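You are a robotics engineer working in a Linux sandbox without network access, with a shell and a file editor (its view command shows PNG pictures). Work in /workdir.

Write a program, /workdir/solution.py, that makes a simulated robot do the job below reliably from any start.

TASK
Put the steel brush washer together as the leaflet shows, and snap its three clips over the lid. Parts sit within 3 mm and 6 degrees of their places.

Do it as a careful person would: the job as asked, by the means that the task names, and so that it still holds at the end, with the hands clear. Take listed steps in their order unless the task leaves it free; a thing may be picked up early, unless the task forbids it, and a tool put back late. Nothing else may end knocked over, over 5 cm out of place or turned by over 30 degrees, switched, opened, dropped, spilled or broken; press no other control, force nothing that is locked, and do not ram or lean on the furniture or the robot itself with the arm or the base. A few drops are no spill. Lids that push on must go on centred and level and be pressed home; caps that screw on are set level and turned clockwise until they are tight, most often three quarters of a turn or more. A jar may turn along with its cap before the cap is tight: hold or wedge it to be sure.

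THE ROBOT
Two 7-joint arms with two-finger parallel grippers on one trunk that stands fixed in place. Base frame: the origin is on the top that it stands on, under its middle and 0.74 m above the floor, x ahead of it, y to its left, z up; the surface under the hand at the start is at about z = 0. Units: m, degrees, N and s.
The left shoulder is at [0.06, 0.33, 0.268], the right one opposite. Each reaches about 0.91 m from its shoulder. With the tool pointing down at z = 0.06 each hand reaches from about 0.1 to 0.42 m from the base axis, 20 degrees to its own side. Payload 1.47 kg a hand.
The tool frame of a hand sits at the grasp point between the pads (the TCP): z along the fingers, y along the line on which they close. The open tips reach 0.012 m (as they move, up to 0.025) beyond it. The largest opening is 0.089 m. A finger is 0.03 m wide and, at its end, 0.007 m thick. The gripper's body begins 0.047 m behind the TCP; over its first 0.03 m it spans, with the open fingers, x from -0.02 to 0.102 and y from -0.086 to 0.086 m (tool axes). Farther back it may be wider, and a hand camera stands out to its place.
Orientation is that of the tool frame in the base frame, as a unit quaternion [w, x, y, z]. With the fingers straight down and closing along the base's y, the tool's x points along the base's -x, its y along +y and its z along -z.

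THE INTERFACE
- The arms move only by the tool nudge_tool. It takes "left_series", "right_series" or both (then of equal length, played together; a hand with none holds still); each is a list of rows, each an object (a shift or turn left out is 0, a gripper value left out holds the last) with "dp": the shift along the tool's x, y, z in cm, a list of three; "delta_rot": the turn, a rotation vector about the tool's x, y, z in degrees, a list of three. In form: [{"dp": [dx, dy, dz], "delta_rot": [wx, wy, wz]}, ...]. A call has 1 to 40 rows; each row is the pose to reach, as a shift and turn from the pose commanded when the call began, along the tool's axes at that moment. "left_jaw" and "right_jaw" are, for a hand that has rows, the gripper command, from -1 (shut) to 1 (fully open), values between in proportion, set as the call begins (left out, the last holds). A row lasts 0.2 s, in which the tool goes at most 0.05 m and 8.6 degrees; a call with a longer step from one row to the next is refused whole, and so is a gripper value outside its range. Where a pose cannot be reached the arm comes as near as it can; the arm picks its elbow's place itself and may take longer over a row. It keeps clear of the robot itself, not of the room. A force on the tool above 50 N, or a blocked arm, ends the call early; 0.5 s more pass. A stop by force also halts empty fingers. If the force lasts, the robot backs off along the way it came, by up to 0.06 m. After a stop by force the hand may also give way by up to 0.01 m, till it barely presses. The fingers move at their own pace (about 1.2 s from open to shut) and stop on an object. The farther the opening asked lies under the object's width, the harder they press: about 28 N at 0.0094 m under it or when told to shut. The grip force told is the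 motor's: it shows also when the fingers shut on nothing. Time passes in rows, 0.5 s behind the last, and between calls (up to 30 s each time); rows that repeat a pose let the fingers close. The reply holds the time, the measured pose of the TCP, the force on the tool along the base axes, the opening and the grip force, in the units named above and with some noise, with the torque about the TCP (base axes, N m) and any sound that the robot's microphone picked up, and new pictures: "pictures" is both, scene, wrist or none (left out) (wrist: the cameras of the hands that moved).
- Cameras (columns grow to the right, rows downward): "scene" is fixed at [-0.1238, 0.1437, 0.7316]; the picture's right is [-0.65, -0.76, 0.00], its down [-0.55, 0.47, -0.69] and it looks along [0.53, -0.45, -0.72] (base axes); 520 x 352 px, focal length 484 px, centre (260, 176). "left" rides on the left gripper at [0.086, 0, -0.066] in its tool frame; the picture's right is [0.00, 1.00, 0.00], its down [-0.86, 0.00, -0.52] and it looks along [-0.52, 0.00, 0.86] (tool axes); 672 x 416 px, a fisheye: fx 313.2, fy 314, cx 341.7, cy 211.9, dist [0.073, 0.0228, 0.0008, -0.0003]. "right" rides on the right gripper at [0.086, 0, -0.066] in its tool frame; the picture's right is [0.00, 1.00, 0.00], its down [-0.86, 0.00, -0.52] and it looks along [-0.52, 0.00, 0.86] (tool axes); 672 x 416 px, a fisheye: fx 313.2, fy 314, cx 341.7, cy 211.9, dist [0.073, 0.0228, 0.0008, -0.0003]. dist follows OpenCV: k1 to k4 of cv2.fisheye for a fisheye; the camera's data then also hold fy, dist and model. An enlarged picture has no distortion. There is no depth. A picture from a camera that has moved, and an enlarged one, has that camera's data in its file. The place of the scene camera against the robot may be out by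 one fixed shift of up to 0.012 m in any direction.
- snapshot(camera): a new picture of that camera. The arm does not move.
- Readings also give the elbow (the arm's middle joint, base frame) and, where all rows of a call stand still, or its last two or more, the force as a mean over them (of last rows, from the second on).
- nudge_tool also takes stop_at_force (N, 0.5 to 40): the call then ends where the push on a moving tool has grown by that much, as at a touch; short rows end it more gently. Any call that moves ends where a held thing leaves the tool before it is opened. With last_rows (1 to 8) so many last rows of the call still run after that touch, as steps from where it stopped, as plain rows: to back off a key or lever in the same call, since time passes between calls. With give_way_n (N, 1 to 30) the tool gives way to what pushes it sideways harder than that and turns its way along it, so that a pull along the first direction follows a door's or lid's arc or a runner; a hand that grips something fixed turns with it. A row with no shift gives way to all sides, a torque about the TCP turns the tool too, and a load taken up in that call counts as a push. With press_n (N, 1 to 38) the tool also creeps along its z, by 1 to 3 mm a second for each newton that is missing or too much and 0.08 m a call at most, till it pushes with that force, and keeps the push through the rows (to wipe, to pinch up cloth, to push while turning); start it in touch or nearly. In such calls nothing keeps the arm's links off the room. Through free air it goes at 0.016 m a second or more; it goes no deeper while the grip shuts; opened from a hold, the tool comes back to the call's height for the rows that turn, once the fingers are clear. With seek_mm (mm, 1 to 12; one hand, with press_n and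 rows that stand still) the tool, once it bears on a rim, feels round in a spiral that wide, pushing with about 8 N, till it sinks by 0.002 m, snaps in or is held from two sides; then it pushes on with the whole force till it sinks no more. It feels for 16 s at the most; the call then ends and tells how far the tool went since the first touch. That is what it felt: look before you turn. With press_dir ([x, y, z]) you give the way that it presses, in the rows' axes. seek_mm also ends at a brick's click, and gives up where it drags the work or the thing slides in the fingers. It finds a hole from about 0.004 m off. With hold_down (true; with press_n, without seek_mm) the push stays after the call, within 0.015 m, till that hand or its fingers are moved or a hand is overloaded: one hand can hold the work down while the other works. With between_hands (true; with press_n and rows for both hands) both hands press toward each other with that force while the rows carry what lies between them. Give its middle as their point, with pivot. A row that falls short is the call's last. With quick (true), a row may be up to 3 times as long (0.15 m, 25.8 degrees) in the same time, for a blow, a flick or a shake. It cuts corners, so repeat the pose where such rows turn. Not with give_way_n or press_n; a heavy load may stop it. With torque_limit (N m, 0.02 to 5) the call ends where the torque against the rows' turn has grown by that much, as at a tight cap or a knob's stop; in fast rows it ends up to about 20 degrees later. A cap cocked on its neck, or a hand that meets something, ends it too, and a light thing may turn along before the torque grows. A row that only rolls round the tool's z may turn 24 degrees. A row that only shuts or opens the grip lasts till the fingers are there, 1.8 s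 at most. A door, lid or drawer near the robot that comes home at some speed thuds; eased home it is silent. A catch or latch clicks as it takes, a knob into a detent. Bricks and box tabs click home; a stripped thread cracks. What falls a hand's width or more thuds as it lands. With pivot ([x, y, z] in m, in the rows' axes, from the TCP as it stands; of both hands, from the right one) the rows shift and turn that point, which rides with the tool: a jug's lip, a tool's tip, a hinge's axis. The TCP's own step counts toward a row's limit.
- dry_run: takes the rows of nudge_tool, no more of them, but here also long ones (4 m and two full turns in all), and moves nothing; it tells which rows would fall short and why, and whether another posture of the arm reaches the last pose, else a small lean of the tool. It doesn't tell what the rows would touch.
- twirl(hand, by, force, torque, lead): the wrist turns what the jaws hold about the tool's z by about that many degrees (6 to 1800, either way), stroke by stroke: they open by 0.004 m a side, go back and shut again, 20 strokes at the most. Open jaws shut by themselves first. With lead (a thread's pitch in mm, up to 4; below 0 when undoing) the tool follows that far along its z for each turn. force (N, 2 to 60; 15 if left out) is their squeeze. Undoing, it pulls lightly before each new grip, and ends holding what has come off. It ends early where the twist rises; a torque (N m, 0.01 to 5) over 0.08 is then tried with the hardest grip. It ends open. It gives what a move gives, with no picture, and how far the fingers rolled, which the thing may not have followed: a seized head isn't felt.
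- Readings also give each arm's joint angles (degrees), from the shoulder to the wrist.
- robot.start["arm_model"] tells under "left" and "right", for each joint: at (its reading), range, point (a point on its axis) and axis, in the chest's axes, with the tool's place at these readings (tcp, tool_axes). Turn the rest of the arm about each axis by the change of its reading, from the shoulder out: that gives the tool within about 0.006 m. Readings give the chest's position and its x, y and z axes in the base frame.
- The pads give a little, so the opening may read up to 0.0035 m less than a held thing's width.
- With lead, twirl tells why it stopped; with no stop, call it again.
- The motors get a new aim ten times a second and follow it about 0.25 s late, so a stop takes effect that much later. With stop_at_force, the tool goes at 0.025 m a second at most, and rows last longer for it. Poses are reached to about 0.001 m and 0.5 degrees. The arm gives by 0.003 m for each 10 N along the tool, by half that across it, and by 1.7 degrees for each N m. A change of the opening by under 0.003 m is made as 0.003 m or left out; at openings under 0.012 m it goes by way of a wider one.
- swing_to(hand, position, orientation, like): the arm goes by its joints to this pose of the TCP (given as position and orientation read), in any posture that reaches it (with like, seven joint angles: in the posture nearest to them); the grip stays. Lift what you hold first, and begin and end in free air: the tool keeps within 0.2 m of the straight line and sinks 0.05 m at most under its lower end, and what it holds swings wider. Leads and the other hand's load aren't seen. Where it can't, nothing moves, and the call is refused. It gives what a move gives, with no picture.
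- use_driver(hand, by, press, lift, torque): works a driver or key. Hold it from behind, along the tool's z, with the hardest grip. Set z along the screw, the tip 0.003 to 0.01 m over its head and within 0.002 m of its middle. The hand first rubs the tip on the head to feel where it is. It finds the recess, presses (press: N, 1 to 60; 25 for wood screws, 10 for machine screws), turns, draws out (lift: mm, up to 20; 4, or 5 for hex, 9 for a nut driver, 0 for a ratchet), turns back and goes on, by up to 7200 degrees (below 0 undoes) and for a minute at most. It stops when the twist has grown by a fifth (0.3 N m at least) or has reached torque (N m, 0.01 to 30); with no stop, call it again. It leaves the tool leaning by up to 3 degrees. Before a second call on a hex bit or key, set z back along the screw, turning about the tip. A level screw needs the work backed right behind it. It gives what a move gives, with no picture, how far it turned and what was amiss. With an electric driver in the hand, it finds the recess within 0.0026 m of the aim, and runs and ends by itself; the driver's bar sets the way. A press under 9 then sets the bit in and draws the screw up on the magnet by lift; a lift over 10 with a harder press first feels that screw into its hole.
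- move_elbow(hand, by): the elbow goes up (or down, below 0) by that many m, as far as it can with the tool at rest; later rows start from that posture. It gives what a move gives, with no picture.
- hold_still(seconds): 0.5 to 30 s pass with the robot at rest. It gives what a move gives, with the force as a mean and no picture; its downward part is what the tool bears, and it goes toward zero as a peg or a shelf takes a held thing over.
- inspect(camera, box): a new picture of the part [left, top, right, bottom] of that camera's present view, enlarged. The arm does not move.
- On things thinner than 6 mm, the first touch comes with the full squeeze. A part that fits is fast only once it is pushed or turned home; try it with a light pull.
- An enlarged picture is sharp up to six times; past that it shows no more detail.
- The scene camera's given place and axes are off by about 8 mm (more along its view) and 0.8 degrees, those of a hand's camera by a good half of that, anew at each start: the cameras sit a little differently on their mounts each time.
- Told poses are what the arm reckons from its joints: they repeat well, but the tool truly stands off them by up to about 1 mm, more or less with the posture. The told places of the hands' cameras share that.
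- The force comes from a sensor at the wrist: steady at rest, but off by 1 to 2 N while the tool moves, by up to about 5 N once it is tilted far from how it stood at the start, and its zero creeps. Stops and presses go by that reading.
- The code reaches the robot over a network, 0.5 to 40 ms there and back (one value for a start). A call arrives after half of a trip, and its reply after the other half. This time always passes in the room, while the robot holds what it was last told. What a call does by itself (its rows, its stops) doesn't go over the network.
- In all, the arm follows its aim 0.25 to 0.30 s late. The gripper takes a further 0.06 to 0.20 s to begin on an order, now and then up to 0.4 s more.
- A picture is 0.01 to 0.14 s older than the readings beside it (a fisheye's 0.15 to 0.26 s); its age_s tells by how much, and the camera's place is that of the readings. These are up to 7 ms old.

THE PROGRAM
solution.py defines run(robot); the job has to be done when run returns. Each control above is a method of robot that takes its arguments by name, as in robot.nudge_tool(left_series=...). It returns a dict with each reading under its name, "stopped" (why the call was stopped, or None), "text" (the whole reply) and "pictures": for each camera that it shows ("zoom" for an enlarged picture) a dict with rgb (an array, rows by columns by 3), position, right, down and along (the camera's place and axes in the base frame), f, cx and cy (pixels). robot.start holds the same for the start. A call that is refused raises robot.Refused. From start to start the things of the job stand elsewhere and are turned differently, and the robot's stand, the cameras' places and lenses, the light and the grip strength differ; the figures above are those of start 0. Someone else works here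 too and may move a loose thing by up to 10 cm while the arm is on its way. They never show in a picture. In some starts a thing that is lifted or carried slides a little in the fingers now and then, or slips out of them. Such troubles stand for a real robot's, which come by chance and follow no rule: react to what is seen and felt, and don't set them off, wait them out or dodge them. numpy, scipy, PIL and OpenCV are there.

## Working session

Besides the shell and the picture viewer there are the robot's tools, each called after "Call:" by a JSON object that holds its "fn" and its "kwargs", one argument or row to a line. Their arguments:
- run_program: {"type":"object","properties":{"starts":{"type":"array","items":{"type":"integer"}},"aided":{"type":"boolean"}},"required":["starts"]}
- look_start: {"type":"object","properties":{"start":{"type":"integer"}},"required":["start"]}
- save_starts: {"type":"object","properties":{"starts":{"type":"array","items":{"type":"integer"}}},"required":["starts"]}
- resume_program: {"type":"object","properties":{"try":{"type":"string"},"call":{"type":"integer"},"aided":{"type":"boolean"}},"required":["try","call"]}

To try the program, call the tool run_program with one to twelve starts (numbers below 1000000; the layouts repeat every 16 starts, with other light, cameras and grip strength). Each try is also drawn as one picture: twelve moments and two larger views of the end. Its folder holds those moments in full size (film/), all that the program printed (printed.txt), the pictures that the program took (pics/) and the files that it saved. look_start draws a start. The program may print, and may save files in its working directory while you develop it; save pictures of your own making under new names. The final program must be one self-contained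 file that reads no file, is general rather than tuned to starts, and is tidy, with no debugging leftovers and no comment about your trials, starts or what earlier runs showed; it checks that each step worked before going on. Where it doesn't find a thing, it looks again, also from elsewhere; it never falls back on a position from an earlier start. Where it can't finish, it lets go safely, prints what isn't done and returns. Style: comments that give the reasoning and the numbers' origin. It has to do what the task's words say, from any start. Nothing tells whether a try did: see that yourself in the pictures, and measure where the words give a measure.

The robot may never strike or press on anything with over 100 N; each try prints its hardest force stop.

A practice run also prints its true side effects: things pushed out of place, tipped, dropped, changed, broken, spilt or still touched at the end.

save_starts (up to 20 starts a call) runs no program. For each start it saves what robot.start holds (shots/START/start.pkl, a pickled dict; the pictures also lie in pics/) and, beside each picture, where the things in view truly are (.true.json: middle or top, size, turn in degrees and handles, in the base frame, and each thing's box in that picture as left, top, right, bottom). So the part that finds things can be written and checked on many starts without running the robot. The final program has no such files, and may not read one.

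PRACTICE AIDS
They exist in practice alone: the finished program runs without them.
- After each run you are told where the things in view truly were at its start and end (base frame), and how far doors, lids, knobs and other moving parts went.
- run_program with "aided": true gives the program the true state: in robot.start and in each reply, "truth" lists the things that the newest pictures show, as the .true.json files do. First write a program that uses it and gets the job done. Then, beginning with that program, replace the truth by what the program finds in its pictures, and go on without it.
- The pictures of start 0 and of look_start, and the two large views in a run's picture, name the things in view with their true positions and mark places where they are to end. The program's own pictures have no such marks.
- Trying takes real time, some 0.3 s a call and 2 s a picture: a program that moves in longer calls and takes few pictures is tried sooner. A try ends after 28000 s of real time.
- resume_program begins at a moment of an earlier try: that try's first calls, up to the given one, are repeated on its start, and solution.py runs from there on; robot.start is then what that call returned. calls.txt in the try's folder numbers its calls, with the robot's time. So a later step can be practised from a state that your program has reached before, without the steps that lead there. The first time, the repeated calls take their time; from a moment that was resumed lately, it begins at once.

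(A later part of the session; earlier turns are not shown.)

```bash
cd /workdir; cat src/d_see.py
```

```text
# ------------------------------------------------------------------ seeing

def sample(image, uv):
    """The image's values at the pixels uv, interpolated; zero outside it."""
    flat = np.ascontiguousarray(uv.reshape(-1, uv.shape[-2], 2), np.float32)
    return cv2.remap(image, flat, None, cv2.INTER_LINEAR).reshape(uv.shape[:-1] + image.shape[2:])


class View:
    """A picture from a hand, with the camera's place and the picture's edges."""

    def __init__(self, picture, arm):
        self.picture, self.rgb = picture, picture['rgb']
        self.tool, self.opening = arm.pose, arm.opening
        self.set_mount(np.zeros(6) if arm.mount is None else arm.mount)

    def set_mount(self, mount):
        """Place the camera by a shift and a turn from where it is told to be."""
        axes = np.column_stack([self.picture[k] for k in ('right', 'down', 'along')])
        self.position, self.axes = self.picture['position'] + axes @ mount[:3], axes @ turned(mount[3:])

    def project(self, points):
        lens = self.picture
        x, y, z = np.moveaxis((points - self.position) @ self.axes, -1, 0)
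        if 'dist' in lens:
            r = np.hypot(x, y) + 1e-9
            angle = np.arctan2(r, z)
            gain = angle * np.polyval([*lens['dist'][::-1], 1], angle ** 2) / r
        else:
            gain = 1 / np.maximum(z, 1e-3)
        # The told centre counts from the picture's corner, an array from its first pixel's middle.
        return np.stack([lens['cx'] - 0.5 + lens['f'] * x * gain,
                         lens['cy'] - 0.5 + lens.get('fy', lens['f']) * y * gain], -1)

    def scale(self, point):
        """Pixels a metre at that point."""
        return self.picture['f'] / np.linalg.norm(point - self.position)

    def normals(self, points, tangents):
        along = unit(self.project(points + tangents * MM) - self.project(points))
        return np.stack([-along[..., 1], along[..., 0]], -1)

    @cached_property
    def clear(self):
        """1 where the picture shows the room, 0 on the hand's own fingers and at the border."""
        mask = np.zeros(self.rgb.shape[:2], np.uint8)
        mask[4:-4, 4:-4] = 1
        inner, tip = self.opening / 2, tip_reach(self.opening)
        # A pad, the bar on its back and the two links behind it, each a little oversize.
        boxes = [((-.0157, .0157), (inner - .001, inner + .008), (tip - .04, tip + .0005)),
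                 ((-.008, .008), (inner, inner + .015), (tip - .04, tip - .008)),
                 ((-.013, .013), (inner, inner + .021), (-.05, tip - .038)),
                 ((-.013, .013), (inner, inner + .04), (-.06, tip - .052))]
        for box, hand in itertools.product(boxes, (1, -1)):
            corners = np.array(list(itertools.product(*box))) * [1, hand, 1]
            uv = self.project(self.tool[0] + corners @ self.tool[1].T)
            cv2.fillConvexPoly(mask, cv2.convexHull(np.clip(uv, -9999, 9999).astype(np.int32)), 0)
        return mask.astype(np.float32)

    @cached_property
    def edges(self):
        """The colour gradient squared as a complex number, so that an edge's sign is of no account.

        It is given in units of the faintest edge that stands out from the picture's grain.
        """
        level = cv2.GaussianBlur(self.rgb.astype(np.float32), (0, 0), 0.7 if 'dist' in self.picture else 1.3)
        dx, dy = (cv2.Sobel(level, -1, *order, scale=1 / 8) for order in ((1, 0), (0, 1)))
        square = np.stack([(dx * dx - dy * dy).mean(-1), (2 * dx * dy).mean(-1)], -1)
        faintest = 12 * np.median(np.linalg.norm(square, axis=-1)) + 0.1
        return square * (self.clear / faintest)[..., None]

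    @cached_property
    def warmth(self):
        """Red against blue: about 0 for steel, 0.3 for wood, 0.65 for orange and -0.5 for blue."""
        red, _, blue = cv2.split(cv2.blur(self.rgb.astype(np.float32), (3, 3)))
        return (red - blue) / (red + blue + 10)

    @cached_property
    def levelled(self):
        """The edges with all clear ones equally strong."""
        return self.edges / (1 + np.linalg.norm(self.edges, axis=-1, keepdims=True))

    def agreement(self, points, normals, slack):
        """For each point, how well an edge runs past it within slack: from -1 to 1."""
        blur = 0.5 * slack * self.scale(points.reshape(-1, 3)[0])
        return across(sample(cv2.GaussianBlur(self.levelled, (0, 0), blur), self.project(points)), normals)

    def match(self, points, tangents, reach):
        """The pixel of the nearest clear edge within reach of each point, its normal, and if there is one."""
        uv, normals = self.project(points), self.normals(points, tangents)
        offsets = np.linspace(-1, 1, 21) * reach * self.scale(points[0])
        strength = across(sample(self.edges, uv[:, None] + normals[:, None] * offsets[:, None]), normals[:, None])
        before, here, after = strength[:, :-2], strength[:, 1:-1], strength[:, 2:]
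        peaks = (here > before) & (here >= after) & (here > 1)
        merit = peaks * np.log(np.maximum(here, 1)) * (1 - 0.7 * (offsets[1:-1] / offsets[-1]) ** 2)
        pick = np.arange(len(uv)), merit.argmax(1)
        # The top of the parabola through the peak and its neighbours.
        bend = np.minimum(before[pick] - 2 * here[pick] + after[pick], -1e-6)
        offset = offsets[1:-1][pick[1]] + (offsets[1] - offsets[0]) * (before[pick] - after[pick]) / (2 * bend)
        return uv + normals * offset[:, None], normals, peaks[pick]


def across(edges, normals):
    """The part of the squared gradient that lies along the normals, less the part square to them."""
    x, y = np.moveaxis(normals, -1, 0)
    return edges[..., 0] * (x * x - y * y) + edges[..., 1] * 2 * x * y


@dataclass
class Shape:
    """A round part in its own frame: the origin in the middle of its foot, z along its axis."""
    name: str
    bands: np.ndarray       # solid rings (inner radius, outer radius, bottom, top)
    rims: np.ndarray        # the circles that show as edges (radius, height, rounding), the plainest first
    warmth: float           # its colour just inside the first rim

    def hides(self, points, eye):
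        """Whether the part stands between the eye and each point."""
        inner, outer, bottom, top = (self.bands + np.array([1, -1, 1, -1]) * 0.2 * MM).T[:, :, None]
        ray = eye - points
        near, far = np.sort(np.clip((np.array([bottom, top]) - points[:, 2]) / (ray[:, 2] + 1e-9), 0, 1), 0)
        closest = np.clip(-np.sum(points[:, :2] * ray[:, :2], 1) / np.sum(ray[:, :2] ** 2, 1), near, far)
        r = [np.linalg.norm(points[:, :2] + ray[:, :2] * t[..., None], axis=-1) for t in (closest, near, far)]
        return ((far > near) & (r[0] < outer) & (np.maximum(r[1], r[2]) > inner)).any(0)

    def outline(self, pose, view, spacing=2 * MM, others=()):
        """Points and tangents, in the part's frame, of the edges that the view can show, and each one's rim."""
        eye = (view.position - pose[0]) @ pose[1]
        points, tangents = [], []
        for radius, height, rounding in self.rims:
            outward = slant(np.linspace(0, 360, int(2 * np.pi * radius / spacing), endpoint=False))
            core = (radius - abs(rounding)) * outward + height * UP
            # A rounded rim shows where the line of sight grazes it: on the far side, or on the near
            # side if it is a lower edge, whose rounding is given below zero.
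            normal = unit(np.cross(np.cross(UP, outward), eye - core))
            grazed = normal[:, 2] * rounding >= 0
            points.append((core + abs(rounding) * normal)[grazed])
            tangents.append(np.cross(UP, outward)[grazed])
        for _, radius, bottom, top in self.bands:
            # A tall band also shows the two lines along which the eye grazes it.
            if top - bottom > 11 * MM and radius < 0.9 * np.linalg.norm(eye[:2]):
                graze = np.degrees(np.arccos(radius / np.linalg.norm(eye[:2])))
                heights = np.arange(bottom + spacing, top - spacing / 2, spacing)[:, None] * UP
                for way in (1, -1):
                    points.append(radius * slant(bearing(eye) + way * graze) + heights)
                    tangents.append(np.tile(UP, (len(heights), 1)))
        rim = np.repeat(np.arange(len(points)), [len(v) for v in points])
        points, tangents = np.vstack(points), np.vstack(tangents)
        world = pose[0] + points @ pose[1].T
        seen = ~self.hides(points, eye) & (sample(view.clear, view.project(world)) > 0.5)
        for shape, (p, R) in others:
            seen &= ~shape.hides((world - p) @ R, (view.position - p) @ R)
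        return points[seen], tangents[seen], rim[seen]


def round_part(name, bands, rims, warmth=0.0):
    return Shape(name, np.array(bands) * MM, np.array(rims) * MM, warmth)


# Sizes in mm, measured in enlarged pictures.
POT = round_part('pot', [(0, 34, 0, 4), (26.9, 31, 4, 57), (26.9, 33.2, 57, 60), (30.4, 33.2, 60, 66)],
                 [(33.15, 66, 0), (30.4, 66, 0), (26.9, 60, 0), (26.9, 5.8, 0), (34.1, 0.8, 0)])
BASKET = round_part('basket', [(0, 26.3, 0, 1.5), (24.7, 26.3, 0, 49.3)], [(26.3, 49.3, 0), (24.7, 49.3, 0), (26.4, 0, 0)])
SCRUBBER = round_part('scrubber', [(0, 22.5, 0, 4), (0, 3.5, 4, 33), (0, 6.3, 34, 42), (0, 3.6, 42, 45)],
                      [(22.5, 4, 0), (6.5, 42.1, 2.9), (6.5, 33.9, -2)], -0.5)
RING = round_part('ring', [(26.1, 29.9, 0, 7)], [(29.9, 7, 0), (26.1, 7, 0), (30, 0.2, 0), (26.1, 0, 0)], 0.6)
LID = round_part('lid', [(0, 25.5, 0, 7), (0, 32.9, 7, 9.3), (0, 6, 9.3, 17), (0, 10.8, 18, 26), (0, 7, 26, 30)],
                 [(32.9, 9.3, 0), (11, 25.9, 4.1), (11, 18, -1.3)])
LEVEL = np.eye(3)


def grid(*axes):
    return np.stack(np.meshgrid(*axes, indexing='ij'), -1).reshape(-1, len(axes))


def span(half, step):
    return np.arange(-round(half / step), round(half / step) + 1) * step


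def scores(shape, pose, view, shifts, slack, others=()):
    """How well the part agrees with the view when it is moved from the pose by each shift."""
    points, tangents, _ = shape.outline(pose, view, max(3 * slack, 3 * MM), others)
    if len(points) < 8:
        return np.zeros(len(shifts))
    radius, height, _ = shape.rims[0]
    top = (radius - 1.8 * MM) * slant(np.arange(0, 360, 30)) + height * UP
    points, top = pose[0] + points @ pose[1].T, pose[0] + top @ pose[1].T
    # The third of the top that suits best gives the colour, as the rest may be hidden.
    tint = np.sort(np.abs(sample(view.warmth, view.project(top + shifts[:, None])) - shape.warmth), 1)[:, 4]
    edges = view.agreement(points + shifts[:, None], view.normals(points, tangents @ pose[1].T), slack)
    return edges.mean(1) * np.exp(-(tint / 0.35) ** 4)


def sightings(shape, views, xs, ys, allowed):
    """Places on the table where wide views seem to show the part upright: (score, point), best first."""
    places = grid(xs, ys, [0.012 if shape is RING else 0.002])
    # An outline serves for a patch of 3 cm.
    patch = np.unique(places[:, :2] // 0.03, axis=0, return_inverse=True)[1].ravel()
    each = np.zeros((len(views), len(places)))
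    for k in np.unique(patch[allowed(places)]):
        here = places[patch == k]
        for score, view in zip(each, views):
            score[patch == k] = scores(shape, (here.mean(0), LEVEL), view, here - here.mean(0), 2.2 * MM)
    # Views may disagree by a centimetre, and the fingers may hide the part in one of them.
    widened = np.array([maximum_filter(score.reshape(len(xs), -1), 5).ravel() for score in each])
    score = (widened.max(0) + widened.mean(0)) / 2 + 0.01 * each.sum(0)
    score, found = np.where(allowed(places), score, 0), []
    while score.max() > 0.25 and len(found) < 5:
        found.append((score.max(), places[score.argmax()]))
        score[np.linalg.norm(places - found[-1][1], axis=1) < 0.025] = 0
    return found


def straight_edge(views, lines, half):
    """Of lines on the table (x, y, heading), the one along which the colour steps most, and that step."""
    points = np.c_[lines[:, :2], np.zeros(len(lines))][:, None] + slant(lines[:, 2:]) * span(half, half / 15)[:, None]
    best = np.zeros(len(lines))
    for view in views:
        a, b = (view.project(points + way * 3 * MM * slant(lines[:, 2:] + 90)) for way in (1, -1))
        rgb = cv2.GaussianBlur(view.rgb.astype(np.float32), (0, 0), 1)
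        hidden = sample(view.clear, a) * sample(view.clear, b) < 1
        step = np.where(hidden, np.inf, np.linalg.norm(sample(rgb, a) - sample(rgb, b), axis=-1))
        # Over two thirds of what can be seen must show the step, which a tray's edge is too short for.
        seen = np.sum(~hidden, 1)
        least = np.sort(step, 1)[np.arange(len(lines)), (0.3 * seen).astype(int)]
        best = np.maximum(best, np.where(seen > 0.45 * hidden.shape[1], least, 0))
    return lines[best.argmax()], best.max()


def search(shape, pose, view, within, deeper, others=()):
    """Move a guessed pose to where the view shows the part: within so far across and so much deeper."""
    for half, step in ((within, 1.5 * MM), (2 * MM, 0.4 * MM)):
        # Along the line of sight only the part's size in the picture changes.
        ray = unit(pose[0] + pose[1][:, 2] * shape.rims[0, 1] - view.position)
        right = unit(np.cross(ray, view.axes[:, 1]))
        steps = grid(span(half, step), span(half, step), span(deeper, 3 * step))
        shifts = steps @ np.array([right, np.cross(ray, right), ray])
        pose = pose[0] + shifts[scores(shape, pose, view, shifts, step, others).argmax()], pose[1]
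        deeper = min(deeper, 5 * MM)
    return pose


class Evidence:
    """The edges in one view that lie near a part's outline."""

    def __init__(self, shape, pose, view, reach, others=()):
        points, tangents, rim = shape.outline(pose, view, others=others)
        self.view, self.sought = view, rim
        if not len(points):
            self.points, self.pixels, self.normals, self.rim = points, points[:, :2], points[:, :2], rim
            return
        pixels, normals, found = view.match(pose[0] + points @ pose[1].T, tangents @ pose[1].T, reach)
        self.points, self.pixels, self.normals, self.rim = points[found], pixels[found], normals[found], rim[found]

    def misses(self, pose):
        """How far each edge lies from the outline of the part at this pose."""
        off = self.view.project(pose[0] + self.points @ pose[1].T) - self.pixels
        return np.sum(off * self.normals, 1) / self.view.scale(pose[0])


def solve(misses, spread):
    """The unknowns, expected within spread of zero, that make the misses least.

    An edge is good to 0.2 mm, and one far off counts little. Neighbours err alike, so
    nine of them count as one.
    """
    def residuals(x):
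        off = misses(x * spread) / (0.2 * MM)
        return np.r_[np.sign(off) * np.sqrt(np.log1p(off ** 2)) / 3, x]

    return least_squares(residuals, np.zeros(len(spread)), method='lm').x * spread


def fit(shape, pose, views, spread, others=()):
    """The pose near a guess that suits the views best, and the share of its outline that they show.

    The spread says how far the guess may be out: along x, y and z, and in tilt.
    """
    def moved(x):
        return pose[0] + x[:3], turned(np.r_[x[3:], 0]) @ pose[1]

    best, spread = pose, np.r_[spread[:3], np.radians([spread[3]] * 2)]
    for reach in (1.2 * MM, 0.8 * MM, 0.6 * MM):
        found = [Evidence(shape, best, view, reach, others) for view in views]
        best = moved(solve(lambda x: np.concatenate([e.misses(moved(x)) for e in found]), spread))
    # Each rim counts alike, since some other round thing may well match one of them.
    sought, close = (np.bincount(np.concatenate(v), minlength=20)[:len(shape.rims)] for v in (
        [e.sought for e in found], [e.rim[np.abs(e.misses(best)) < 0.4 * MM] for e in found]))
    weight = np.minimum(sought, 15)
    return best, np.sum(weight * close / np.maximum(sought, 1)) / max(weight.sum(), 25)


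def calibrate(views, place):
    """The camera's mount and the pot's place from views of it from several sides, and the miss that is left."""
    loose = np.array([10 * MM, 10 * MM, 10 * MM, 2])
    poses = [fit(POT, search(POT, (place, LEVEL), view, 25 * MM, 14 * MM), [view], loose)[0] for view in views]
    # The mount is told to within about 5 mm and half a degree.
    spread = np.r_[[6 * MM] * 3, np.radians([0.6] * 3), [20 * MM] * 2]

    def misses(x):
        for view in views:
            view.set_mount(x[:6])
        return np.concatenate([e.misses((place + np.r_[x[6:], 0], LEVEL)) for e in found])

    found = [Evidence(POT, pose, view, 0.6 * MM) for pose, view in zip(poses, views)]
    # The first guess is millimetres out, so at first all edges count alike.
    x = least_squares(lambda x: np.r_[misses(x * spread) / (0.6 * MM), x], np.zeros(8)).x * spread
    left = np.sqrt(np.mean(misses(x) ** 2))
    return x[:6], place + np.r_[x[6:], 0], left


# A clip hinges on the pot's side. Its arm ends in a hook, which points inward, and a red tab.
HINGE_RADIUS, HINGE_HEIGHT, CLIP_WIDTH, CLIP_OPEN = 0.0374, 0.042, 0.0157, 115
CORNER, HOOK, TAB = np.array([(29.7, 0), (29.7, -8.3), (33, 8.7)]) * MM   # along the arm, and outward


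def on_clip(pot, heading, angle, along, outward, aside=0.0):
    """A point of the clip at a heading round the pot, opened by an angle."""
    angle = np.radians(angle)
    radius = HINGE_RADIUS + along * np.sin(angle) + outward * np.cos(angle)
    height = HINGE_HEIGHT + along * np.cos(angle) - outward * np.sin(angle)
    return (pot + radius[..., None] * slant(heading) + height[..., None] * UP
            + np.asarray(aside)[..., None] * slant(heading + 90))


def clip_scores(view, washer, pot, headings, angles, slack):
    """How well the view agrees with a clip at each heading and angle: edges found less edges missed."""
    half = CLIP_WIDTH / 2
    lines = [(np.r_[a, y], np.r_[b, y]) for a, b in ((CORNER / 7, CORNER), (CORNER, HOOK)) for y in (-half, half)]
    lines.append((np.r_[HOOK, -half], np.r_[HOOK, half]))
    spots, ways = [], []
    for a, b in lines:
        spots.append(np.linspace(a, b, int(np.linalg.norm(b - a) / (1.5 * MM)) + 2)[1:-1])
        ways.append(np.tile(unit(b - a), (len(spots[-1]), 1)))
    spots, ways = np.vstack(spots), np.vstack(ways)
    # Red counts for the clip on the tab, and against it just off either end of the tab.
    share, aside = grid([-0.15, 0.3, 0.5, 0.7, 0.9, 1.15], span(0.006, 0.003)).T
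    tab = np.c_[CORNER + share[:, None] * (TAB - CORNER), aside]
    heading, angle = grid(headings, angles).T[:, :, None]
    points, ahead, tab = (on_clip(pot, heading, angle, *v.T) for v in (spots, spots + ways * MM, tab))
    hidden = washer.hides((points - pot).reshape(-1, 3), view.position - pot).reshape(points.shape[:2])
    seen = ~hidden * sample(view.clear, view.project(points))
    edges = view.agreement(points, view.normals(points, (ahead - points) / MM), slack)
    red = np.clip((sample(view.warmth, view.project(tab)) - 0.2) / 0.2, 0, 1) * np.where(abs(share - 0.5) < 0.5, 1, -1)
    return (np.sum(seen * (edges - 0.1), 1) + red.sum(1)).reshape(len(headings), -1)


def read_clips(view, washer, pot, known):
    """The three clips' headings and angles. Known are those of the last look, if there was one."""
    def fitting(headings, angles, slack):
        # From above, a clip near level looks much the same over a wide range of angles. So an angle other
        # than the expected one must score better by up to 8; a shut clip and one at its catch differ by 15 or more.
        return np.array([clip_scores(view, washer, pot, headings + 120 * k, angles, slack)
                         - np.minimum(np.abs(angles - expected[k]), 8) for k in range(3)])

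    headings, expected = known[0][0] + np.arange(-60, 60, 2.0), known[1]
    best = fitting(headings, np.arange(1.0, CLIP_OPEN + 1, 3), 1.0 * MM).max(2).sum(0).argmax()
    headings, angles = headings[best] + span(2, 0.5), np.arange(-1.0, CLIP_OPEN + 1)
    fine = fitting(headings, angles, 0.6 * MM)
    best = fine.max(2).sum(0).argmax()
    return headings[best] + 120 * np.arange(3), angles[fine[:, best].argmax(1)]
```

```bash
cd /workdir; sed -n 1,330p src/f_job.py
```

```text
# ------------------------------------------------------------------ the ways to do each step

RIM = 0.067             # the top of the pot, and of the ring in it
CARRY = 0.083           # a carried part's foot passes over everything on the table
LOOK = 0.15             # the TCP's height for a look, which takes in the pot with its open clips
# The share of its outline that a thing must show. From above, other round things give up to 0.58.
# From the side, steel on grey and black on black show less, but then only bare table could be mistaken for it.
SEEN, GLIMPSED = 0.62, 0.42
TOUCH = 4               # twice the force sensor's error in motion
REACH = tip_reach(0.02)


@dataclass
class Part:
    shape: Shape
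    seat: float         # the height of its foot in the pot
    tips: float         # the height of the fingertips over its foot
    loose: float        # the opening that lets it go
    tight: float        # the opening asked for to hold it
    lean: float         # how far the hand may lean


# The basket and the ring fill the pot's bore, so the fingers spread inside them. The scrubber's knob
# ends inside the basket, which fingers opened by more than 5 mm, or reaching deeper, would take along.
PARTS = [Part(BASKET, seat=0.0055, tips=0.034, loose=0.008, tight=0.030, lean=12),
         Part(SCRUBBER, seat=0.010, tips=0.037, loose=0.018, tight=0.003, lean=12),
         Part(RING, seat=0.060, tips=0.0015, loose=0.012, tight=0.034, lean=0),
         Part(LID, seat=0.060, tips=0.015, loose=0.034, tight=0.003, lean=12)]


def washer(parts):
    """The pot with these parts in it. They lie a little off its middle, so only the lid's rims are used."""
    bands = [POT.bands] + [part.shape.bands + np.array([0, 0, 1, 1]) * part.seat for part in parts]
    rims = [part.shape.rims + [0, part.seat, 0] for part in parts if part.shape is LID]
    return Shape('pot', np.vstack(bands), rims[0] if rims else POT.rims, 0.0)


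def look_pose(point, R):
    """Stand back, so that the camera is nearly over the point and the fingers do not hide it."""
    return np.r_[point[:2] - 0.045 * R[:2, 0], LOOK], R


def look_routes(point):
    return [Route([look_pose(point, attitude(heading, lean))], abs(lean) / 20)
            for heading in range(0, 360, 20) for lean in (0, 15, -15)]


def survey_routes(camera):
    """Lean back so that the camera looks straight down, with the fingers out at the picture's far side."""
    frames = [(attitude(heading, -20), abs(heading - 180) / 90) for heading in range(0, 360, 30)]
    return [Route([(camera - R @ CAMERA_PLACE, R)], cost) for R, cost in frames]


def calibration_routes(pot):
    """Three views, turned and at different heights, tell the camera's errors from the pot's place."""
    stops = ((0, 0.16, 0.04, 0.0), (70, 0.2, 0.03, 0.03), (140, 0.14, 0.05, -0.02))   # turn, height, back, aside
    return [Route([(np.r_[pot[:2], height] - back * slant(heading + turn) + aside * slant(heading + turn + 90),
                    attitude(heading + turn, lean)) for turn, height, back, aside in stops], abs(lean) / 20)
            for heading in range(0, 360, 20) for lean in (0, 12, -12)]


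def grasp_pose(part, pose, R):
    return pose[0] + pose[1][:, 2] * part.tips - R[:, 2] * REACH, R


def raised(pose, by):
    return pose[0] + UP * by, pose[1]


def seating_poses(part, pot, R):
    held = grasp_pose(part, (pot, LEVEL), R)
    return [raised(held, CARRY), raised(held, part.seat), raised(held, CARRY), look_pose(pot, R)]


def carry_routes(side, part, pose, pot):
    """Look, take, lift, carry on an arc round the arm's own column, seat, and look again."""
    base = SHOULDER[side] * [1, 1, 0]
    start, end = (pose[0] - base) * [1, 1, 0], pot - base
    near = min(np.linalg.norm(start), np.linalg.norm(end)) < 0.21
    leans = {0, part.lean, -part.lean} if near else {0}
    routes = []
    for heading, lean, extra in itertools.product(range(0, 360, 20), leans, (0, -60, 60)):
        swept = bearing(end) - bearing(start)
        frames = [attitude(heading + (swept + extra) * s, lean) for s in (0, 0.3, 0.65, 1)]
        grasp = grasp_pose(part, pose, frames[0])
        lifted, seating = raised(grasp, CARRY - pose[0][2]), seating_poses(part, pot, frames[3])
        # Closer to the column than 0.22 m, the arm would have to fold more than it can.
        via = [(base + UP * lifted[0][2] + slant(bearing(start) + swept * s)
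                * max(0.22, np.linalg.norm(start) * (1 - s) + np.linalg.norm(end) * s), R)
               for s, R in zip((0.3, 0.65), frames[1:3])]
        routes.append(Route([look_pose(pose[0], frames[0]), raised(grasp, 0.03), grasp, lifted, *via, *seating],
                            abs(lean) / 20 + abs(extra) / 200))
    return routes


def clip_grasp(pot, heading, angle, spin, lean):
    """The pads on both sides of the clip's end, reaching 8 mm past it.

    They are set outward, and more so as the clip nears the pot, to keep off its rim and lugs.
    """
    corner = on_clip(pot, heading, np.array(angle), *CORNER)
    outward = 0.010 - 0.006 * angle / CLIP_OPEN
    return corner + outward * slant(heading, lean + 90) + (REACH - 0.008) * slant(heading, lean), attitude(heading, lean, spin)


def turn_about_hinge(pose, pot, heading, angle):
    """A pose that rides along as the clip is turned toward shut by the angle."""
    hinge = pot + HINGE_RADIUS * slant(heading) + HINGE_HEIGHT * UP
    turn = turned(-np.radians(angle) * slant(heading + 90))
    return hinge + turn @ (pose[0] - hinge), turn @ pose[1]


def clip_routes(pot, heading, angle):
    """Look, take the clip, and turn it for as long as the hand can lean with it."""
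    # The last turn aims 3 degrees into the catch, where the clip slides between the pads.
    left = angle - 4
    routes = []
    for spin, middle, most in itertools.product((0, 180), (0, -8, 8, -16, 16, -25), (40, 24)):
        sweep = left / np.ceil(left / most)
        grasp = clip_grasp(pot, heading, angle, spin, middle + sweep / 2)
        end = turn_about_hinge(grasp, pot, heading, sweep)
        look = look_pose(pot, attitude(heading, middle, spin))
        routes.append(Route([look, raised(grasp, 0.045), grasp, turn_about_hinge(grasp, pot, heading, sweep / 2),
                             end, raised(end, 0.04), look], abs(middle) / 25 + (40 - most) / 30, (spin, middle, sweep)))
    return routes


# Where the tips of the shut fingers bear (radius, height). The pusher's tips reach 5 mm under the tab
# of a clip at its catch, so that the tab lodges under the bar on the finger's back and cannot ride up.
PUSHER, BACKER = (0.0487, 0.0687), (0.0332, 0.0625)
STAND_OFF = 0.012


def paddle_pose(pot, heading, spot, stand_off, spin, lean, sideways):
    """The back of the shut fingers turned to the pot, leaning so that the two hands clear each other."""
    R = attitude(heading, lean, spin, sideways)
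    tip = pot + (spot[0] + stand_off) * slant(heading) + spot[1] * UP + 0.007 * slant(heading, lean + 90)
    return tip - R[:, 2] * tip_reach(0), R


def paddle_routes(pot, heading, spot):
    routes = []
    for choice in itertools.product((90, -90), (15, 8, 25), (0, -10, 10)):
        ready = paddle_pose(pot, heading, spot, STAND_OFF, *choice)
        routes.append(Route([raised(ready, 0.05), ready, paddle_pose(pot, heading, spot, -0.006, *choice)],
                            abs(choice[1] - 15) / 30 + abs(choice[2]) / 15, choice))
    return routes


# ------------------------------------------------------------------ the job

OTHER = {'left': 'right', 'right': 'left'}
# Pairs of camera places from which the right hand sees all the table in reach.
SURVEYS = np.array([[(0.29, -0.39, 0.39), (0.29, -0.15, 0.39)],
                    [(0.34, -0.33, 0.42), (0.33, -0.06, 0.42)],
                    [(0.33, -0.40, 0.33), (0.26, -0.08, 0.35)]])
NEARLY_SHUT, SHUT = 14, 3       # a clip's catch begins at 7 degrees


class Job:
    def __init__(self, robot):
        self.robot = robot
        self.arms = {side: Arm(robot, side) for side in SIDES}
        # Until they are seen, wall and card are taken to be as near as they can be to the arm and the work.
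        self.room = Room(-0.49, np.array([0.45, 0.0]))
        self.place = {}             # where each thing was last seen, by name
        self.inside = []            # the parts that are in the pot
        self.clips = np.arange(3) * 120.0, np.full(3, float(CLIP_OPEN))
        self.rng = np.random.default_rng(0)

    @property
    def pot(self):
        return self.place['pot'][0] * [1, 1, 0]

    # -------------------------------------------------------------- getting about

    def furnish(self):
        """Tell the planner what stands on the table."""
        shapes = [washer(self.inside)] + [part.shape for part in PARTS[len(self.inside):]]
        self.room.things = [(*self.place[shape.name][0][:2], radius, top) for shape in shapes
                            if shape.name in self.place for _, radius, _, top in shape.bands]

    def go(self, arm, posture):
        if np.abs(arm.q - posture).max() > 8:
            for q in swing_path(self.room, arm.side, arm.q, posture, self.arms[OTHER[arm.side]].balls(), self.rng):
                arm.swing(q)

    def park(self, side):
        if np.abs(self.arms[side].q - REST[side]).max() > 15:
            self.go(self.arms[side], REST[side])

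    def begin(self, plan):
        """Bring the arm to the start of a plan, and tell if the robot can follow the rest."""
        arm = self.arms[plan.side]
        self.go(arm, plan.joints[0])
        arm.move(plan.route.poses[0])
        return len(plan.route.poses) == 1 or arm.can_follow(plan.route.poses[1:])

    def visit(self, routes, sides=SIDES):
        """Begin the best of the routes, which may depend on the side; gives the arm and the route."""
        self.furnish()
        found = []
        for side in sides:
            resting = ball_centres(OTHER[side], REST[OTHER[side]][None])[0]
            offered = routes(side) if callable(routes) else routes
            best = {id(plan.route): plan for plan in plans(self.room, side, offered, self.arms[side].q, resting)[::-1]}
            found += sorted(best.values(), key=lambda plan: plan.cost)[:4]
        for plan in sorted(found, key=lambda plan: plan.cost):
            try:
                self.park(OTHER[plan.side])
                if self.begin(plan):
                    return self.arms[plan.side], plan.route
            except Stuck as trouble:
                print(f'Trying another way: {trouble}')
        raise Stuck('no arm can get there')

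    # -------------------------------------------------------------- finding things

    def survey(self, cameras):
        views = [self.visit(survey_routes(camera), ['right'])[0].view() for camera in cameras]
        # An edge worth the name steps by 15 grey levels; the table's own grain gives 3 to 8.
        (_, wall, _), step = straight_edge(views[:1], grid([0.27], np.arange(-0.9, -0.42, 0.002), [-1, 0, 1]), 0.2)
        if step > 15:
            self.room.wall = wall
        lines = grid(np.arange(0.42, 0.6, 0.002), np.arange(-0.5, -0.1, 0.05), np.arange(82, 99))
        (x, y, heading), step = straight_edge(views, lines, 0.2)
        if step > 15:
            slope = 1 / np.tan(np.radians(heading))
            self.room.card = np.array([x - slope * y, slope])
        return views

    def leads(self, shape, views, tried=(), around=None):
        """Where the views suggest the thing is: on the open table, clear of the arm's foot and the others."""
        taken = [(SHOULDER['right'], 0.09)] + [(point, 0.012) for point in tried]
        taken += [(pose[0], 0.045) for name, pose in self.place.items() if name != shape.name]

        def allowed(points):
            x, y, _ = points.T
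            free = (y > self.room.wall) & (x < self.room.card[0] + self.room.card[1] * y - 0.01)
            for centre, radius in taken:
                free &= np.hypot(x - centre[0], y - centre[1]) > radius
            return free

        (x0, x1), (y0, y1) = ((0.06, 0.58), (-0.72, 0.16)) if around is None else around[:2, None] + [-0.13, 0.13]
        return [point for _, point in sightings(shape, views, np.arange(x0, x1, 0.0025), np.arange(y0, y1, 0.0025), allowed)]

    def locate(self, shape):
        """Search the table, from elsewhere if need be, and make sure with a close look."""
        if shape.name != 'pot' and 'pot' in self.place:
            # A part that slipped over the pot may have fallen into it or onto it.
            if self.look_in_pot(self.visit(look_routes(self.pot))[0]):
                return
        tried = []
        for cameras in SURVEYS:
            for point in self.leads(shape, self.survey(cameras), tried)[:3]:
                tried.append(point)
                self.place[shape.name] = point, LEVEL
                try:
                    arm = self.visit(look_routes(point))[0]
                    return self.look_at_clips(arm) if len(self.inside) == len(PARTS) else self.look(arm, shape)
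                except Stuck:
                    continue
        self.place.pop(shape.name, None)
        raise Stuck(f'the {shape.name} is nowhere to be seen')

    def look(self, arm, shape, view=None, others=(), least=SEEN):
        """Measure a thing on the table near its last place; gives the view."""
        guess = self.place[shape.name]
        # The pot stands level on the table. A part may lie on a tray, or lean on its edge.
        firm = shape.name == 'pot' and arm.mount is not None
        guess = (self.pot, LEVEL) if firm else guess
        view = view or arm.view(guess[0] + UP * shape.rims[0, 1] * 0.7, 0.09 if shape.name == 'pot' else 0.06)
        guess = search(shape, guess, view, 15 * MM, 2 * MM if firm else 14 * MM, others)
        spread = [10 * MM, 10 * MM, 1 * MM, 0.1] if firm else [10 * MM, 10 * MM, 10 * MM, 2]
        pose, share = fit(shape, guess, [view], spread, others)
        if share < least:
            raise Lost(shape)
        self.place[shape.name] = pose
        return view

    def look_at_clips(self, arm):
        shape = washer(self.inside)
        self.clips = read_clips(self.look(arm, shape), shape, self.place['pot'][0], self.clips)

    def calibrate(self, side):
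        arm, route = self.visit(calibration_routes(self.pot), [side])
        views = []
        for pose in route.poses:
            arm.move(pose)
            views.append(self.look(arm, POT))
        mount, pot, left = calibrate(views, self.pot)
        # The arm's own errors leave up to 0.3 mm; more means that the pot was moved meanwhile.
        if left > 0.6 * MM:
            raise Stuck('the views of the pot do not agree')
        arm.mount, self.place['pot'] = mount, (pot, LEVEL)

    def get_ready(self):
        for arm in self.arms.values():
            arm.jaws(0.012)
        views = self.survey(SURVEYS[0])
        # The plainest things first, so that they are not taken for the grey basket.
        for shape in (RING, SCRUBBER, POT, LID, BASKET):
            for point in self.leads(shape, views)[:1]:
                self.place[shape.name] = point, LEVEL

    # -------------------------------------------------------------- the parts

    def look_in_hand(self, arm, view):
        """Measure how the part sits in the fingers, where it may have slid or swung."""
        shape, held = arm.load.shape, compose(arm.pose, arm.grip)
        found = []
        for swing in (0, 7, -7, 14, -14, 24, -24):
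            turn, pinch = turned(np.radians(swing) * arm.R[:, 1]), arm.p + arm.R[:, 2] * REACH
            guess = search(shape, (pinch + turn @ (held[0] - pinch), turn @ held[1]), view, 9 * MM, 9 * MM)
            pose, share = fit(shape, guess, [view], [5 * MM, 5 * MM, 5 * MM, 2])
            # Part of a circle fits at many tilts, so a swing needs clearly better evidence than none.
            found.append((share - 0.15 * (swing != 0), pose))
            if found[0][0] > SEEN:
                break
        share, pose = max(found, key=lambda pair: pair[0])
        if share < GLIMPSED:
            raise Lost(shape)
        arm.grip = compose(inverse(arm.pose), pose)
        return pose

    def take(self, arm, part, R):
        shape = part.shape
        arm.jaws(0.034 if part.tight < part.loose else part.loose)
```

```bash
cd /workdir; sed -n 330,640p src/f_job.py; cat dev.py; cat lg.sh build.sh
```

```text
        arm.jaws(0.034 if part.tight < part.loose else part.loose)
        arm.loose = arm.opening
        views = [self.look(arm, shape)]
        first = self.place[shape.name]
        # A second look from just over it shows that it is still there, and fixes its height.
        over = shape.bands[:, 3].max() - part.tips + 0.012
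        arm.move(raised(grasp_pose(part, first, R), over))
        views.append(self.look(arm, shape, least=GLIMPSED))
        if np.linalg.norm(self.place[shape.name][0] - first[0]) > 5 * MM:
            raise Stuck(f'the {shape.name} has moved')
        self.place[shape.name] = fit(shape, first, views, [5 * MM, 5 * MM, 5 * MM, 2])[0]
        grasp = grasp_pose(part, self.place[shape.name], R)
        arm.reach(raised(grasp, over - 0.007))
        if arm.move(grasp, pace=0.003, touch=TOUCH):
            if arm.p[2] > grasp[0][2] + 2.5 * MM:
                raise Stuck(f'the fingers met something over the {shape.name}')
            arm.shift(UP * 1 * MM)
        arm.jaws(part.tight)
        arm.load, arm.grip = part, compose(inverse(arm.pose), self.place[shape.name])
        arm.shift(UP * (CARRY - self.place[shape.name][0][2]), pace=0.015)
        self.look_in_hand(arm, arm.view(compose(arm.pose, arm.grip)[0] + UP * shape.rims[0, 1] * 0.7, 0.055))

    def holding_at(self, arm, foot):
        """The tool's pose that holds the part upright with its foot at this point."""
        return compose((foot, uprighting(arm.R @ arm.grip[1]) @ arm.R @ arm.grip[1]), inverse(arm.grip))

    def look_over_pot(self, arm):
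        """Measure part and pot in one picture, so that the camera's and the arm's errors cancel."""
        shape = washer(self.inside)
        for _ in range(3):
            view = arm.view(self.pot + UP * (RIM + CARRY + arm.load.shape.rims[0, 1] - 0.03) / 2, 0.075)
            held = [(arm.load.shape, self.look_in_hand(arm, view))]
            try:
                return self.look(arm, shape, view, held, GLIMPSED)
            except Lost:
                # Someone has moved it: look about from higher up, and follow it if the arm can.
                arm.shift(UP * 0.08)
                leads = self.leads(shape, [arm.view()], around=self.pot)
                if not leads:
                    raise
                self.place['pot'] = leads[0], LEVEL
                self.follow_pot(arm)
        raise Lost(shape)

    def follow_pot(self, arm):
        self.furnish()
        routes = [Route([arm.pose, *seating_poses(arm.load, self.pot, about('z', turn) @ arm.R)], abs(turn) / 200)
                  for turn in range(-120, 121, 20)]
        for plan in plans(self.room, arm.side, routes, arm.q, self.arms[OTHER[arm.side]].balls(), stay=True)[:1]:
            return arm.move(plan.route.poses[1])
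        raise Stuck('the pot has been moved out of this arm\'s way')

    def seat(self, arm, part):
        """Lower the part into the pot; the closest fit, the ring's, leaves 0.7 mm all round."""
        nudge = np.zeros(3)
        for _ in range(5):
            for _ in range(3):
                self.look_over_pot(arm)
                pot = self.place['pot'][0]
                over = self.holding_at(arm, pot + nudge + UP * CARRY)
                near = np.linalg.norm(over[0] - arm.p) < 3 * MM and tilt(arm.R @ arm.grip[1]) < 2
                arm.move(over)
                if near:
                    break
            arm.move(raised(over, RIM + 0.004 - CARRY), pace=0.005, touch=TOUCH)
            arm.reach(raised(over, RIM + 0.003 - CARRY))
            # Slowly while it enters and lands, as the arm takes a quarter of a second to stop.
            before = arm.moment
            stages = [(RIM - 0.014, 0.0015), (part.seat + 0.005, 0.004), (part.seat - 0.003, 0.0015)]
            for height, pace in stages if part.seat < 0.05 else stages[2:]:
                if arm.move(raised(over, height - CARRY), pace=pace, touch=TOUCH):
                    break
            if compose(arm.pose, arm.grip)[0][2] < pot[2] + part.seat + 2.5 * MM:
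                return
            # It stands on an edge. The torque about its axis tells on which side: move away from that.
            lever = np.cross(UP, arm.moment - before) / max(arm.force[2], 1) + arm.p - pot
            nudge -= 0.5 * MM * unit(lever * [1, 1, 0])
            arm.move(over, pace=0.01)
        raise Stuck(f'the {part.shape.name} does not go in')

    def release(self, arm):
        arm.jaws(arm.load.loose)
        arm.loose, arm.load = arm.load.loose, None
        arm.shift(UP * 0.025, pace=0.008)

    def look_in_pot(self, arm):
        """Tell if the next part is in or on the pot. It is done with once it sits well within the
        3 mm and 6 degrees that the task allows."""
        part, before = PARTS[len(self.inside)], washer(self.inside)
        shape, view = part.shape, arm.view(self.pot + UP * 0.05, 0.06)
        for around in (before, washer(self.inside + [part])):
            try:
                self.look(arm, around, view)
                break
            except Lost:
                if around is not before:
                    raise Lost(before) from None
        pot = self.place['pot']
        others, found = [(before, pot)], []
        for height, within in ((part.seat, 4 * MM), (RIM, 14 * MM)):
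            guess = search(shape, raised(pot, height), view, within, 6 * MM, others)
            found.append(fit(shape, guess, [view], [3 * MM, 3 * MM, 3 * MM, 3], others))
        pose, share = found[1] if found[1][1] > found[0][1] + 0.1 else found[0]
        if share < SEEN:
            return False
        off = pose[0] - pot[0] - UP * part.seat
        self.place[shape.name] = pose
        if abs(off[2]) < 2.5 * MM and np.linalg.norm(off[:2]) < 2.8 * MM and tilt(pose[1]) < 4:
            self.inside.append(part)
            del self.place[shape.name]
        return True

    def put_in(self, part):
        for shape in (washer(self.inside), part.shape):
            if shape.name not in self.place:
                raise Lost(shape)
        arm, route = self.visit(lambda side: carry_routes(side, part, self.place[part.shape.name], self.pot))
        self.take(arm, part, route.poses[0][1])
        arm.move(*route.poses[4:7])
        self.seat(arm, part)
        self.release(arm)
        arm.move(raised(arm.pose, 0.02), look_pose(self.pot, arm.R))
        if not self.look_in_pot(arm):
            raise Lost(part.shape)

    # -------------------------------------------------------------- the clips

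    def lift_clip(self, k):
        """Turn the clip up by one stroke of the wrist."""
        arm, route = self.visit(clip_routes(self.pot, self.clips[0][k], self.clips[1][k]))
        planned = np.array(self.clips)[:, k]
        self.look_at_clips(arm)
        heading, angle = np.array(self.clips)[:, k]
        if np.abs(planned - [heading, angle]).max() > 10:
            return
        spin, middle, sweep = route.choice
        grasp = clip_grasp(self.pot, heading, angle, spin, middle + sweep / 2)
        arm.loose = 0.03
        arm.jaws(arm.loose)
        arm.move(raised(grasp, 0.045))
        if arm.move(grasp, pace=0.005, touch=TOUCH):
            raise Stuck('the fingers met something over a clip')
        arm.reach(grasp)
        arm.jaws(0.012)
        if abs(arm.opening - CLIP_WIDTH) > 2.5 * MM:
            raise Stuck('the clip is not between the fingers')
        start = arm.pose
        arm.move(*(turn_about_hinge(start, self.pot, heading, a) for a in np.linspace(0, sweep, 12)[1:]))
        # The pads give, so the clip lags by about a twentieth of the turn.
        self.clips[1][k] = max(angle - 0.95 * sweep, 7)
        arm.jaws(arm.loose)
        arm.move(raised(arm.pose, 0.04), look_pose(self.pot, route.poses[0][1]))
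        self.look_at_clips(arm)

    def squeeze_plans(self, heading):
        """Pairs of plans for the hand at the clip and the hand across the pot, best first."""
        self.furnish()
        pairs = []
        for side in SIDES:
            pushing, backing = (plans(self.room, s, paddle_routes(self.pot, h, spot), self.arms[s].q)
                                for s, h, spot in ((side, heading, PUSHER), (OTHER[side], heading + 180, BACKER)))
            if not backing:
                continue
            postures = np.array([plan.joints[-1] for plan in backing[:150]])
            costs = np.array([plan.cost for plan in backing[:150]])
            for plan in pushing[:60]:
                gap = self.room.clearance(OTHER[side], postures, ball_centres(side, plan.joints[-1:])[0])
                cost = np.where(gap > 0, plan.cost + costs + 3 * np.maximum(1 - gap / AMPLE, 0) ** 2, np.inf)
                pairs.append((cost.min(), plan, backing[cost.argmin()]))
        pairs = sorted((pair for pair in pairs if np.isfinite(pair[0])), key=lambda pair: pair[0])
        return list({(a.side, a.route.choice, b.route.choice): (a, b) for _, a, b in pairs}.values())

    def snap_clip(self, k):
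        for pair in self.squeeze_plans(self.clips[0][k])[:5]:
            try:
                first, second = sorted(pair, key=lambda plan: self.arms[plan.side].p[2])
                self.park(second.side)
                if self.begin(first) and self.begin(second):
                    break
            except Stuck as trouble:
                print(f'Trying another way: {trouble}')
        else:
            raise Stuck('the hands cannot get to both sides of the pot')
        arms, heading, planned = [self.arms[plan.side] for plan in pair], self.clips[0][k], self.pot
        for arm in arms:
            arm.loose = 0
            arm.jaws(0)
        # Each hand goes by its own look, as the two arms' errors differ.
        ready = []
        for arm, plan, turn, spot in zip(arms, pair, (0, 180), (PUSHER, BACKER)):
            self.look(arm, washer(self.inside), least=GLIMPSED)
            if np.linalg.norm(self.pot - planned) > 5 * MM:
                raise Lost(washer(self.inside))
            ready.append(paddle_pose(self.pot, heading + turn, spot, STAND_OFF, *plan.route.choice))
        for arm, pose in zip(arms, ready):
            arm.move(raised(pose, 0.03))
            if arm.move(pose, pace=0.005, touch=TOUCH):
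                raise Stuck('the fingers met something beside the pot')
            arm.reach(pose)
        if self.squeeze(arms, -slant(heading)):
            self.clips[1][k] = 0
        for arm in arms:
            arm.shift(UP * 0.05)

    def squeeze(self, arms, inward):
        """Move both hands in alike, so that the pot stays between them; tells if the catch clicked."""
        def both(step):
            rows = {f'{arm.side}_series': arm.series([(arm.p + way * inward * step * s, arm.R) for s in (0.5, 1, 1)])
                    for arm, way in zip(arms, (1, -1))}
            reply = self.robot.nudge_tool(**rows)
            for arm in arms:
                arm.read(reply)
            return reply

        # Once in touch, each arm yields by 0.7 mm a newton, and a catch takes up to 35 N.
        gone = 0.0
        for step in [STAND_OFF] + [0.002] * 20:
            reply = both(step)
            gone += step
            push = max(abs(arm.force @ inward) for arm in arms)
            missed = gone > STAND_OFF + 0.01 and push < TOUCH
            if 'click' in reply['text'] or reply['stopped'] or push > 44 or missed:
                break
        both(-gone / 2)
        both(-gone / 2)
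        return 'click' in reply['text']

    def close_clips(self):
        """Do the next thing that the clips need; tells if all are shut."""
        angles = self.clips[1]
        if angles.max() > NEARLY_SHUT:
            # Finish one clip before the next, which saves swinging round the pot.
            self.lift_clip(np.where(angles > NEARLY_SHUT, angles, np.inf).argmin())
        elif angles.max() > SHUT:
            self.snap_clip(angles.argmax())
            self.look_at_clips(self.visit(look_routes(self.pot))[0])

    # -------------------------------------------------------------- the whole

    def let_go(self):
        """Set down what a hand holds where it came from, and take the hands up out of the work."""
        for arm in self.arms.values():
            if arm.load:
                foot = self.place[arm.load.shape.name][0]
                try:
                    arm.move(raised(arm.pose, max(CARRY - compose(arm.pose, arm.grip)[0][2], 0)))
                    arm.move(self.holding_at(arm, np.r_[foot[:2], CARRY]))
                    arm.move(self.holding_at(arm, foot - UP * 2 * MM), pace=0.003, touch=TOUCH)
                except Stuck as trouble:
                    print(f'While setting it down: {trouble}')
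                self.release(arm)
            if arm.p[2] < LOOK - 0.005:
                arm.jaws(arm.loose)
                arm.shift(UP * (LOOK - arm.p[2]), pace=0.015)

    def next_step(self):
        """Do the next thing that is to be done; tells if there was any."""
        unset = [side for side in SIDES if self.arms[side].mount is None]
        if not self.place:
            self.get_ready()
        elif 'pot' not in self.place:
            raise Lost(washer(self.inside))
        elif unset:
            self.calibrate(unset[0])
        elif len(self.inside) < len(PARTS):
            self.put_in(PARTS[len(self.inside)])
            if len(self.inside) == len(PARTS):
                self.look_at_clips(self.visit(look_routes(self.pot))[0])
        elif self.clips[1].max() > SHUT:
            self.close_clips()
        else:
            return False
        return True

    def work(self):
        setbacks, lost = 0, None
        # The job takes about 20 steps when all goes well.
        for _ in range(70):
            try:
                if lost:
                    shape, lost = lost, None
                    self.locate(shape)
                if not self.next_step():
                    return
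            except Stuck as trouble:
                print(f'Setback: {trouble}')
                setbacks += 1
                lost = getattr(trouble, 'shape', None)
                self.let_go()
                if setbacks > 14:
                    return


def run(robot):
    job = Job(robot)
    try:
        job.work()
        for side in SIDES:
            job.park(side)
    except Stuck as trouble:
        print(f'Stopped: {trouble}')
    left = [f'the {part.shape.name} is not in' for part in PARTS[len(job.inside):]]
    left += [f'a clip is open by {angle:.0f} degrees' for angle in job.clips[1] if angle > SHUT]
    print('Not done: ' + '; '.join(left) if left else 'Done: the washer is together and its three clips are shut.')


# ---- development harness (not part of the solution)
import pickle as _pk, time as _tm, traceback as _tb
np.set_printoptions(precision=2, suppress=True, linewidth=200)
_T={};_V=[];_N=[0];_run=run;_JOB=[None]
_NM={'pot':'steel brush washer','basket':'sieve basket','scrubber':'blue scrubber','ring':'orange sealing ring','lid':'brush washer lid'}
def _foot(n):
    t=_T.get(_NM[n])
    if t is None: return None
    if n=='pot':
        a=np.radians(t['yaw']-90);return np.r_[np.array(t['centre'][:2])-.0043*np.array([np.cos(a),np.sin(a)]),t['foot_top_z'][0]]
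    return np.r_[t['centre'][:2],t['foot_top_z'][0]]
def _log(*a): print('[%d]'%_N[0],*a,flush=True)
class _R:
    def __init__(s,r): s.r=r
    def __getattr__(s,k):
        f=getattr(s.r,k)
        if k in('start','Refused'): return f
        def g(**kw):
            _N[0]+=1
            try: o=f(**kw)
            except s.r.Refused as e: _log('REFUSED',k,str(e)[:200]);raise
            for x in o.get('truth',[]): _T[x['name']]=x
            if o.get('stopped'): _log('  stop:',o['stopped'][:150],*[(sd[0],np.array(o[sd+'_position'])*1e3,np.array(o[sd+'_contact_force'])) for sd in SIDES if sd+'_series' in kw or kw.get('hand')==sd])
            for l in o['text'].split('\n'):
                if 'heard' in l: _log('  ',l)
            if k=='dry_run' and 'every row is in reach' not in o['text']: _log('  dry:',o['text'][:300].replace('\n',' '))
            if 'left_series' in kw and 'right_series' in kw: _log('  both',*[np.array(o[sd+k2])*m for sd in SIDES for k2,m in(('_position',1e3),('_contact_force',1))]) if _VERB else None
            return o
        return g
_VERB=False
_view=Arm.view
def _v(s,*a):
    v=_view(s,*a);v.n=_N[0]
    _V.append(dict(n=_N[0],picture=dict(v.picture,rgb=cv2.imencode('.png',v.rgb)[1]),tool=v.tool,opening=v.opening,side=s.side,mount=s.mount,truth=dict(_T),fits=[]));v.rec=_V[-1]
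    return v
Arm.view=_v
_fit=fit
def fit(shape,pose,views,spread,others=()):
    p,sh=_fit(shape,pose,views,spread,others);f=_foot(shape.name)
    views[0].rec['fits'].append((shape.name,shape.bands,shape.rims,p,sh))
    import sys
    who=sys._getframe(1).f_code.co_name
    if who not in('calibrate','<listcomp>'): _log('  fit',who,shape.name,views[0].rec['side'][0],'%.2f'%sh,(p[0]*1e3).round(1),'tilt %.1f'%tilt(p[1]),'' if f is None else 'err %s tt %s'%(((p[0]-f)*1e3).round(1),_T[_NM[shape.name]].get('tilt')))
    return p,sh
_rc=read_clips
def read_clips(view,w,pot,known):
    h,a=_rc(view,w,pot,known);tr=[]
    for x in h:
        c=[t for k,t in _T.items() if 'clip' in k and abs((bearing(np.array(t['pivot'])-pot)-x+180)%360-180)<30]
        tr.append(c[0]['now'] if c else None)
    view.rec['clips']=(pot,h,a,known[1].copy(),tr)
    _log('  clips h %.1f'%h[0],a,'exp',known[1],'true',tr);return h,a
_cal=calibrate
def calibrate(v,p):
    m,q,l=_cal(v,p);f=_foot('pot');_log('  calib',m[:3]*1e3,np.degrees(m[3:]),'left %.2f'%(l*1e3),'' if f is None else (q-f)*1e3);return m,q,l
def _wrap(n):
    f=getattr(Job,n)
    def g(s,*a,**k):
        _JOB[0]=s
        if n=='next_step' : _pk.dump(dict(place=s.place,inside=len(s.inside),clips=s.clips,room=(s.room.wall,s.room.card),mounts={k:x.mount for k,x in s.arms.items()}),open('state_%d.pkl'%_N[0],'wb'));return f(s)
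        if n=='begin': p=a[0];_log(' plan',p.side,'cost %.2f gap %.0f'%(p.cost,p.gap*1e3),np.round(p.route.choice,0),p.joints[0].round().astype(int))
        else: _log(n,*[getattr(getattr(x,'shape',x),'name',x) for x in a if not isinstance(x,(Arm,np.ndarray,list))])
        return f(s,*a,**k)
    setattr(Job,n,g)
for _n in('next_step','begin','put_in','seat','lift_clip','snap_clip','locate','let_go','calibrate','follow_pot','set_upright'):
    if hasattr(Job,_n): _wrap(_n)
_sq=Job.squeeze
def _s(s,arms,inward):
    global _VERB;_VERB=True
    try: return _sq(s,arms,inward)
    finally: _VERB=False
Job.squeeze=_s
_STATE=None
#STATE
if _STATE:
    _init=Job.__init__
    def _i(s,r):
        st=dict(r.hold_still(seconds=.5));st['pictures']={k:r.snapshot(camera=k)['pictures'][k] for k in SIDES};r.start=st
        _init(s,r);d=_pk.loads(_STATE);s.place=d['place'];s.inside=PARTS[:d['inside']];s.clips=d['clips'];s.room.wall,s.room.card=d['room']
        for k,m in d['mounts'].items(): s.arms[k].mount=m
    Job.__init__=_i
def run(robot):
    t0=_tm.process_time()
    for x in robot.start.get('truth',[]): _T[x['name']]=x
    try: _run(_R(robot))
    except Exception: _tb.print_exc();print(_tb.format_exc())
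    _log('cpu %.0f'%(_tm.process_time()-t0))
    _pk.dump(_V,open('views.pkl','wb'))
#!/bin/bash
# lg.sh RUN : the notable lines
for d in "$@"; do for r in /workdir/runs/$d*; do echo "== $(basename $r)"; grep -v "fit \|both\| plan \|clips h\|stop: stopped in row.*as much as was asked\|lift_clip\|seat \|calibrate\|put_in\|snap_clip" $r/printed.txt | cut -c1-210 | head -${N:-25}; done; done
#!/bin/bash
# build.sh            -> clean solution
# build.sh dev [run call] -> with harness, optionally resuming with the state saved at that call
cd /workdir; cat src/[a-z]_*.py > solution.py
if [ "$1" = dev ]; then
python - "$2" "$3" <<'P'
import sys
d=open('dev.py').read()
if sys.argv[1]: d=d.replace('#STATE','_STATE=%r;_N[0]=%s'%(open(f'runs/{sys.argv[1]}/state_{sys.argv[2]}.pkl','rb').read(),sys.argv[2]))
open('solution.py','a').write(d)
P
fi
python -c "import ast;ast.parse(open('solution.py').read())"; python -m pyflakes solution.py 2>/dev/null | head; wc -l solution.py
```

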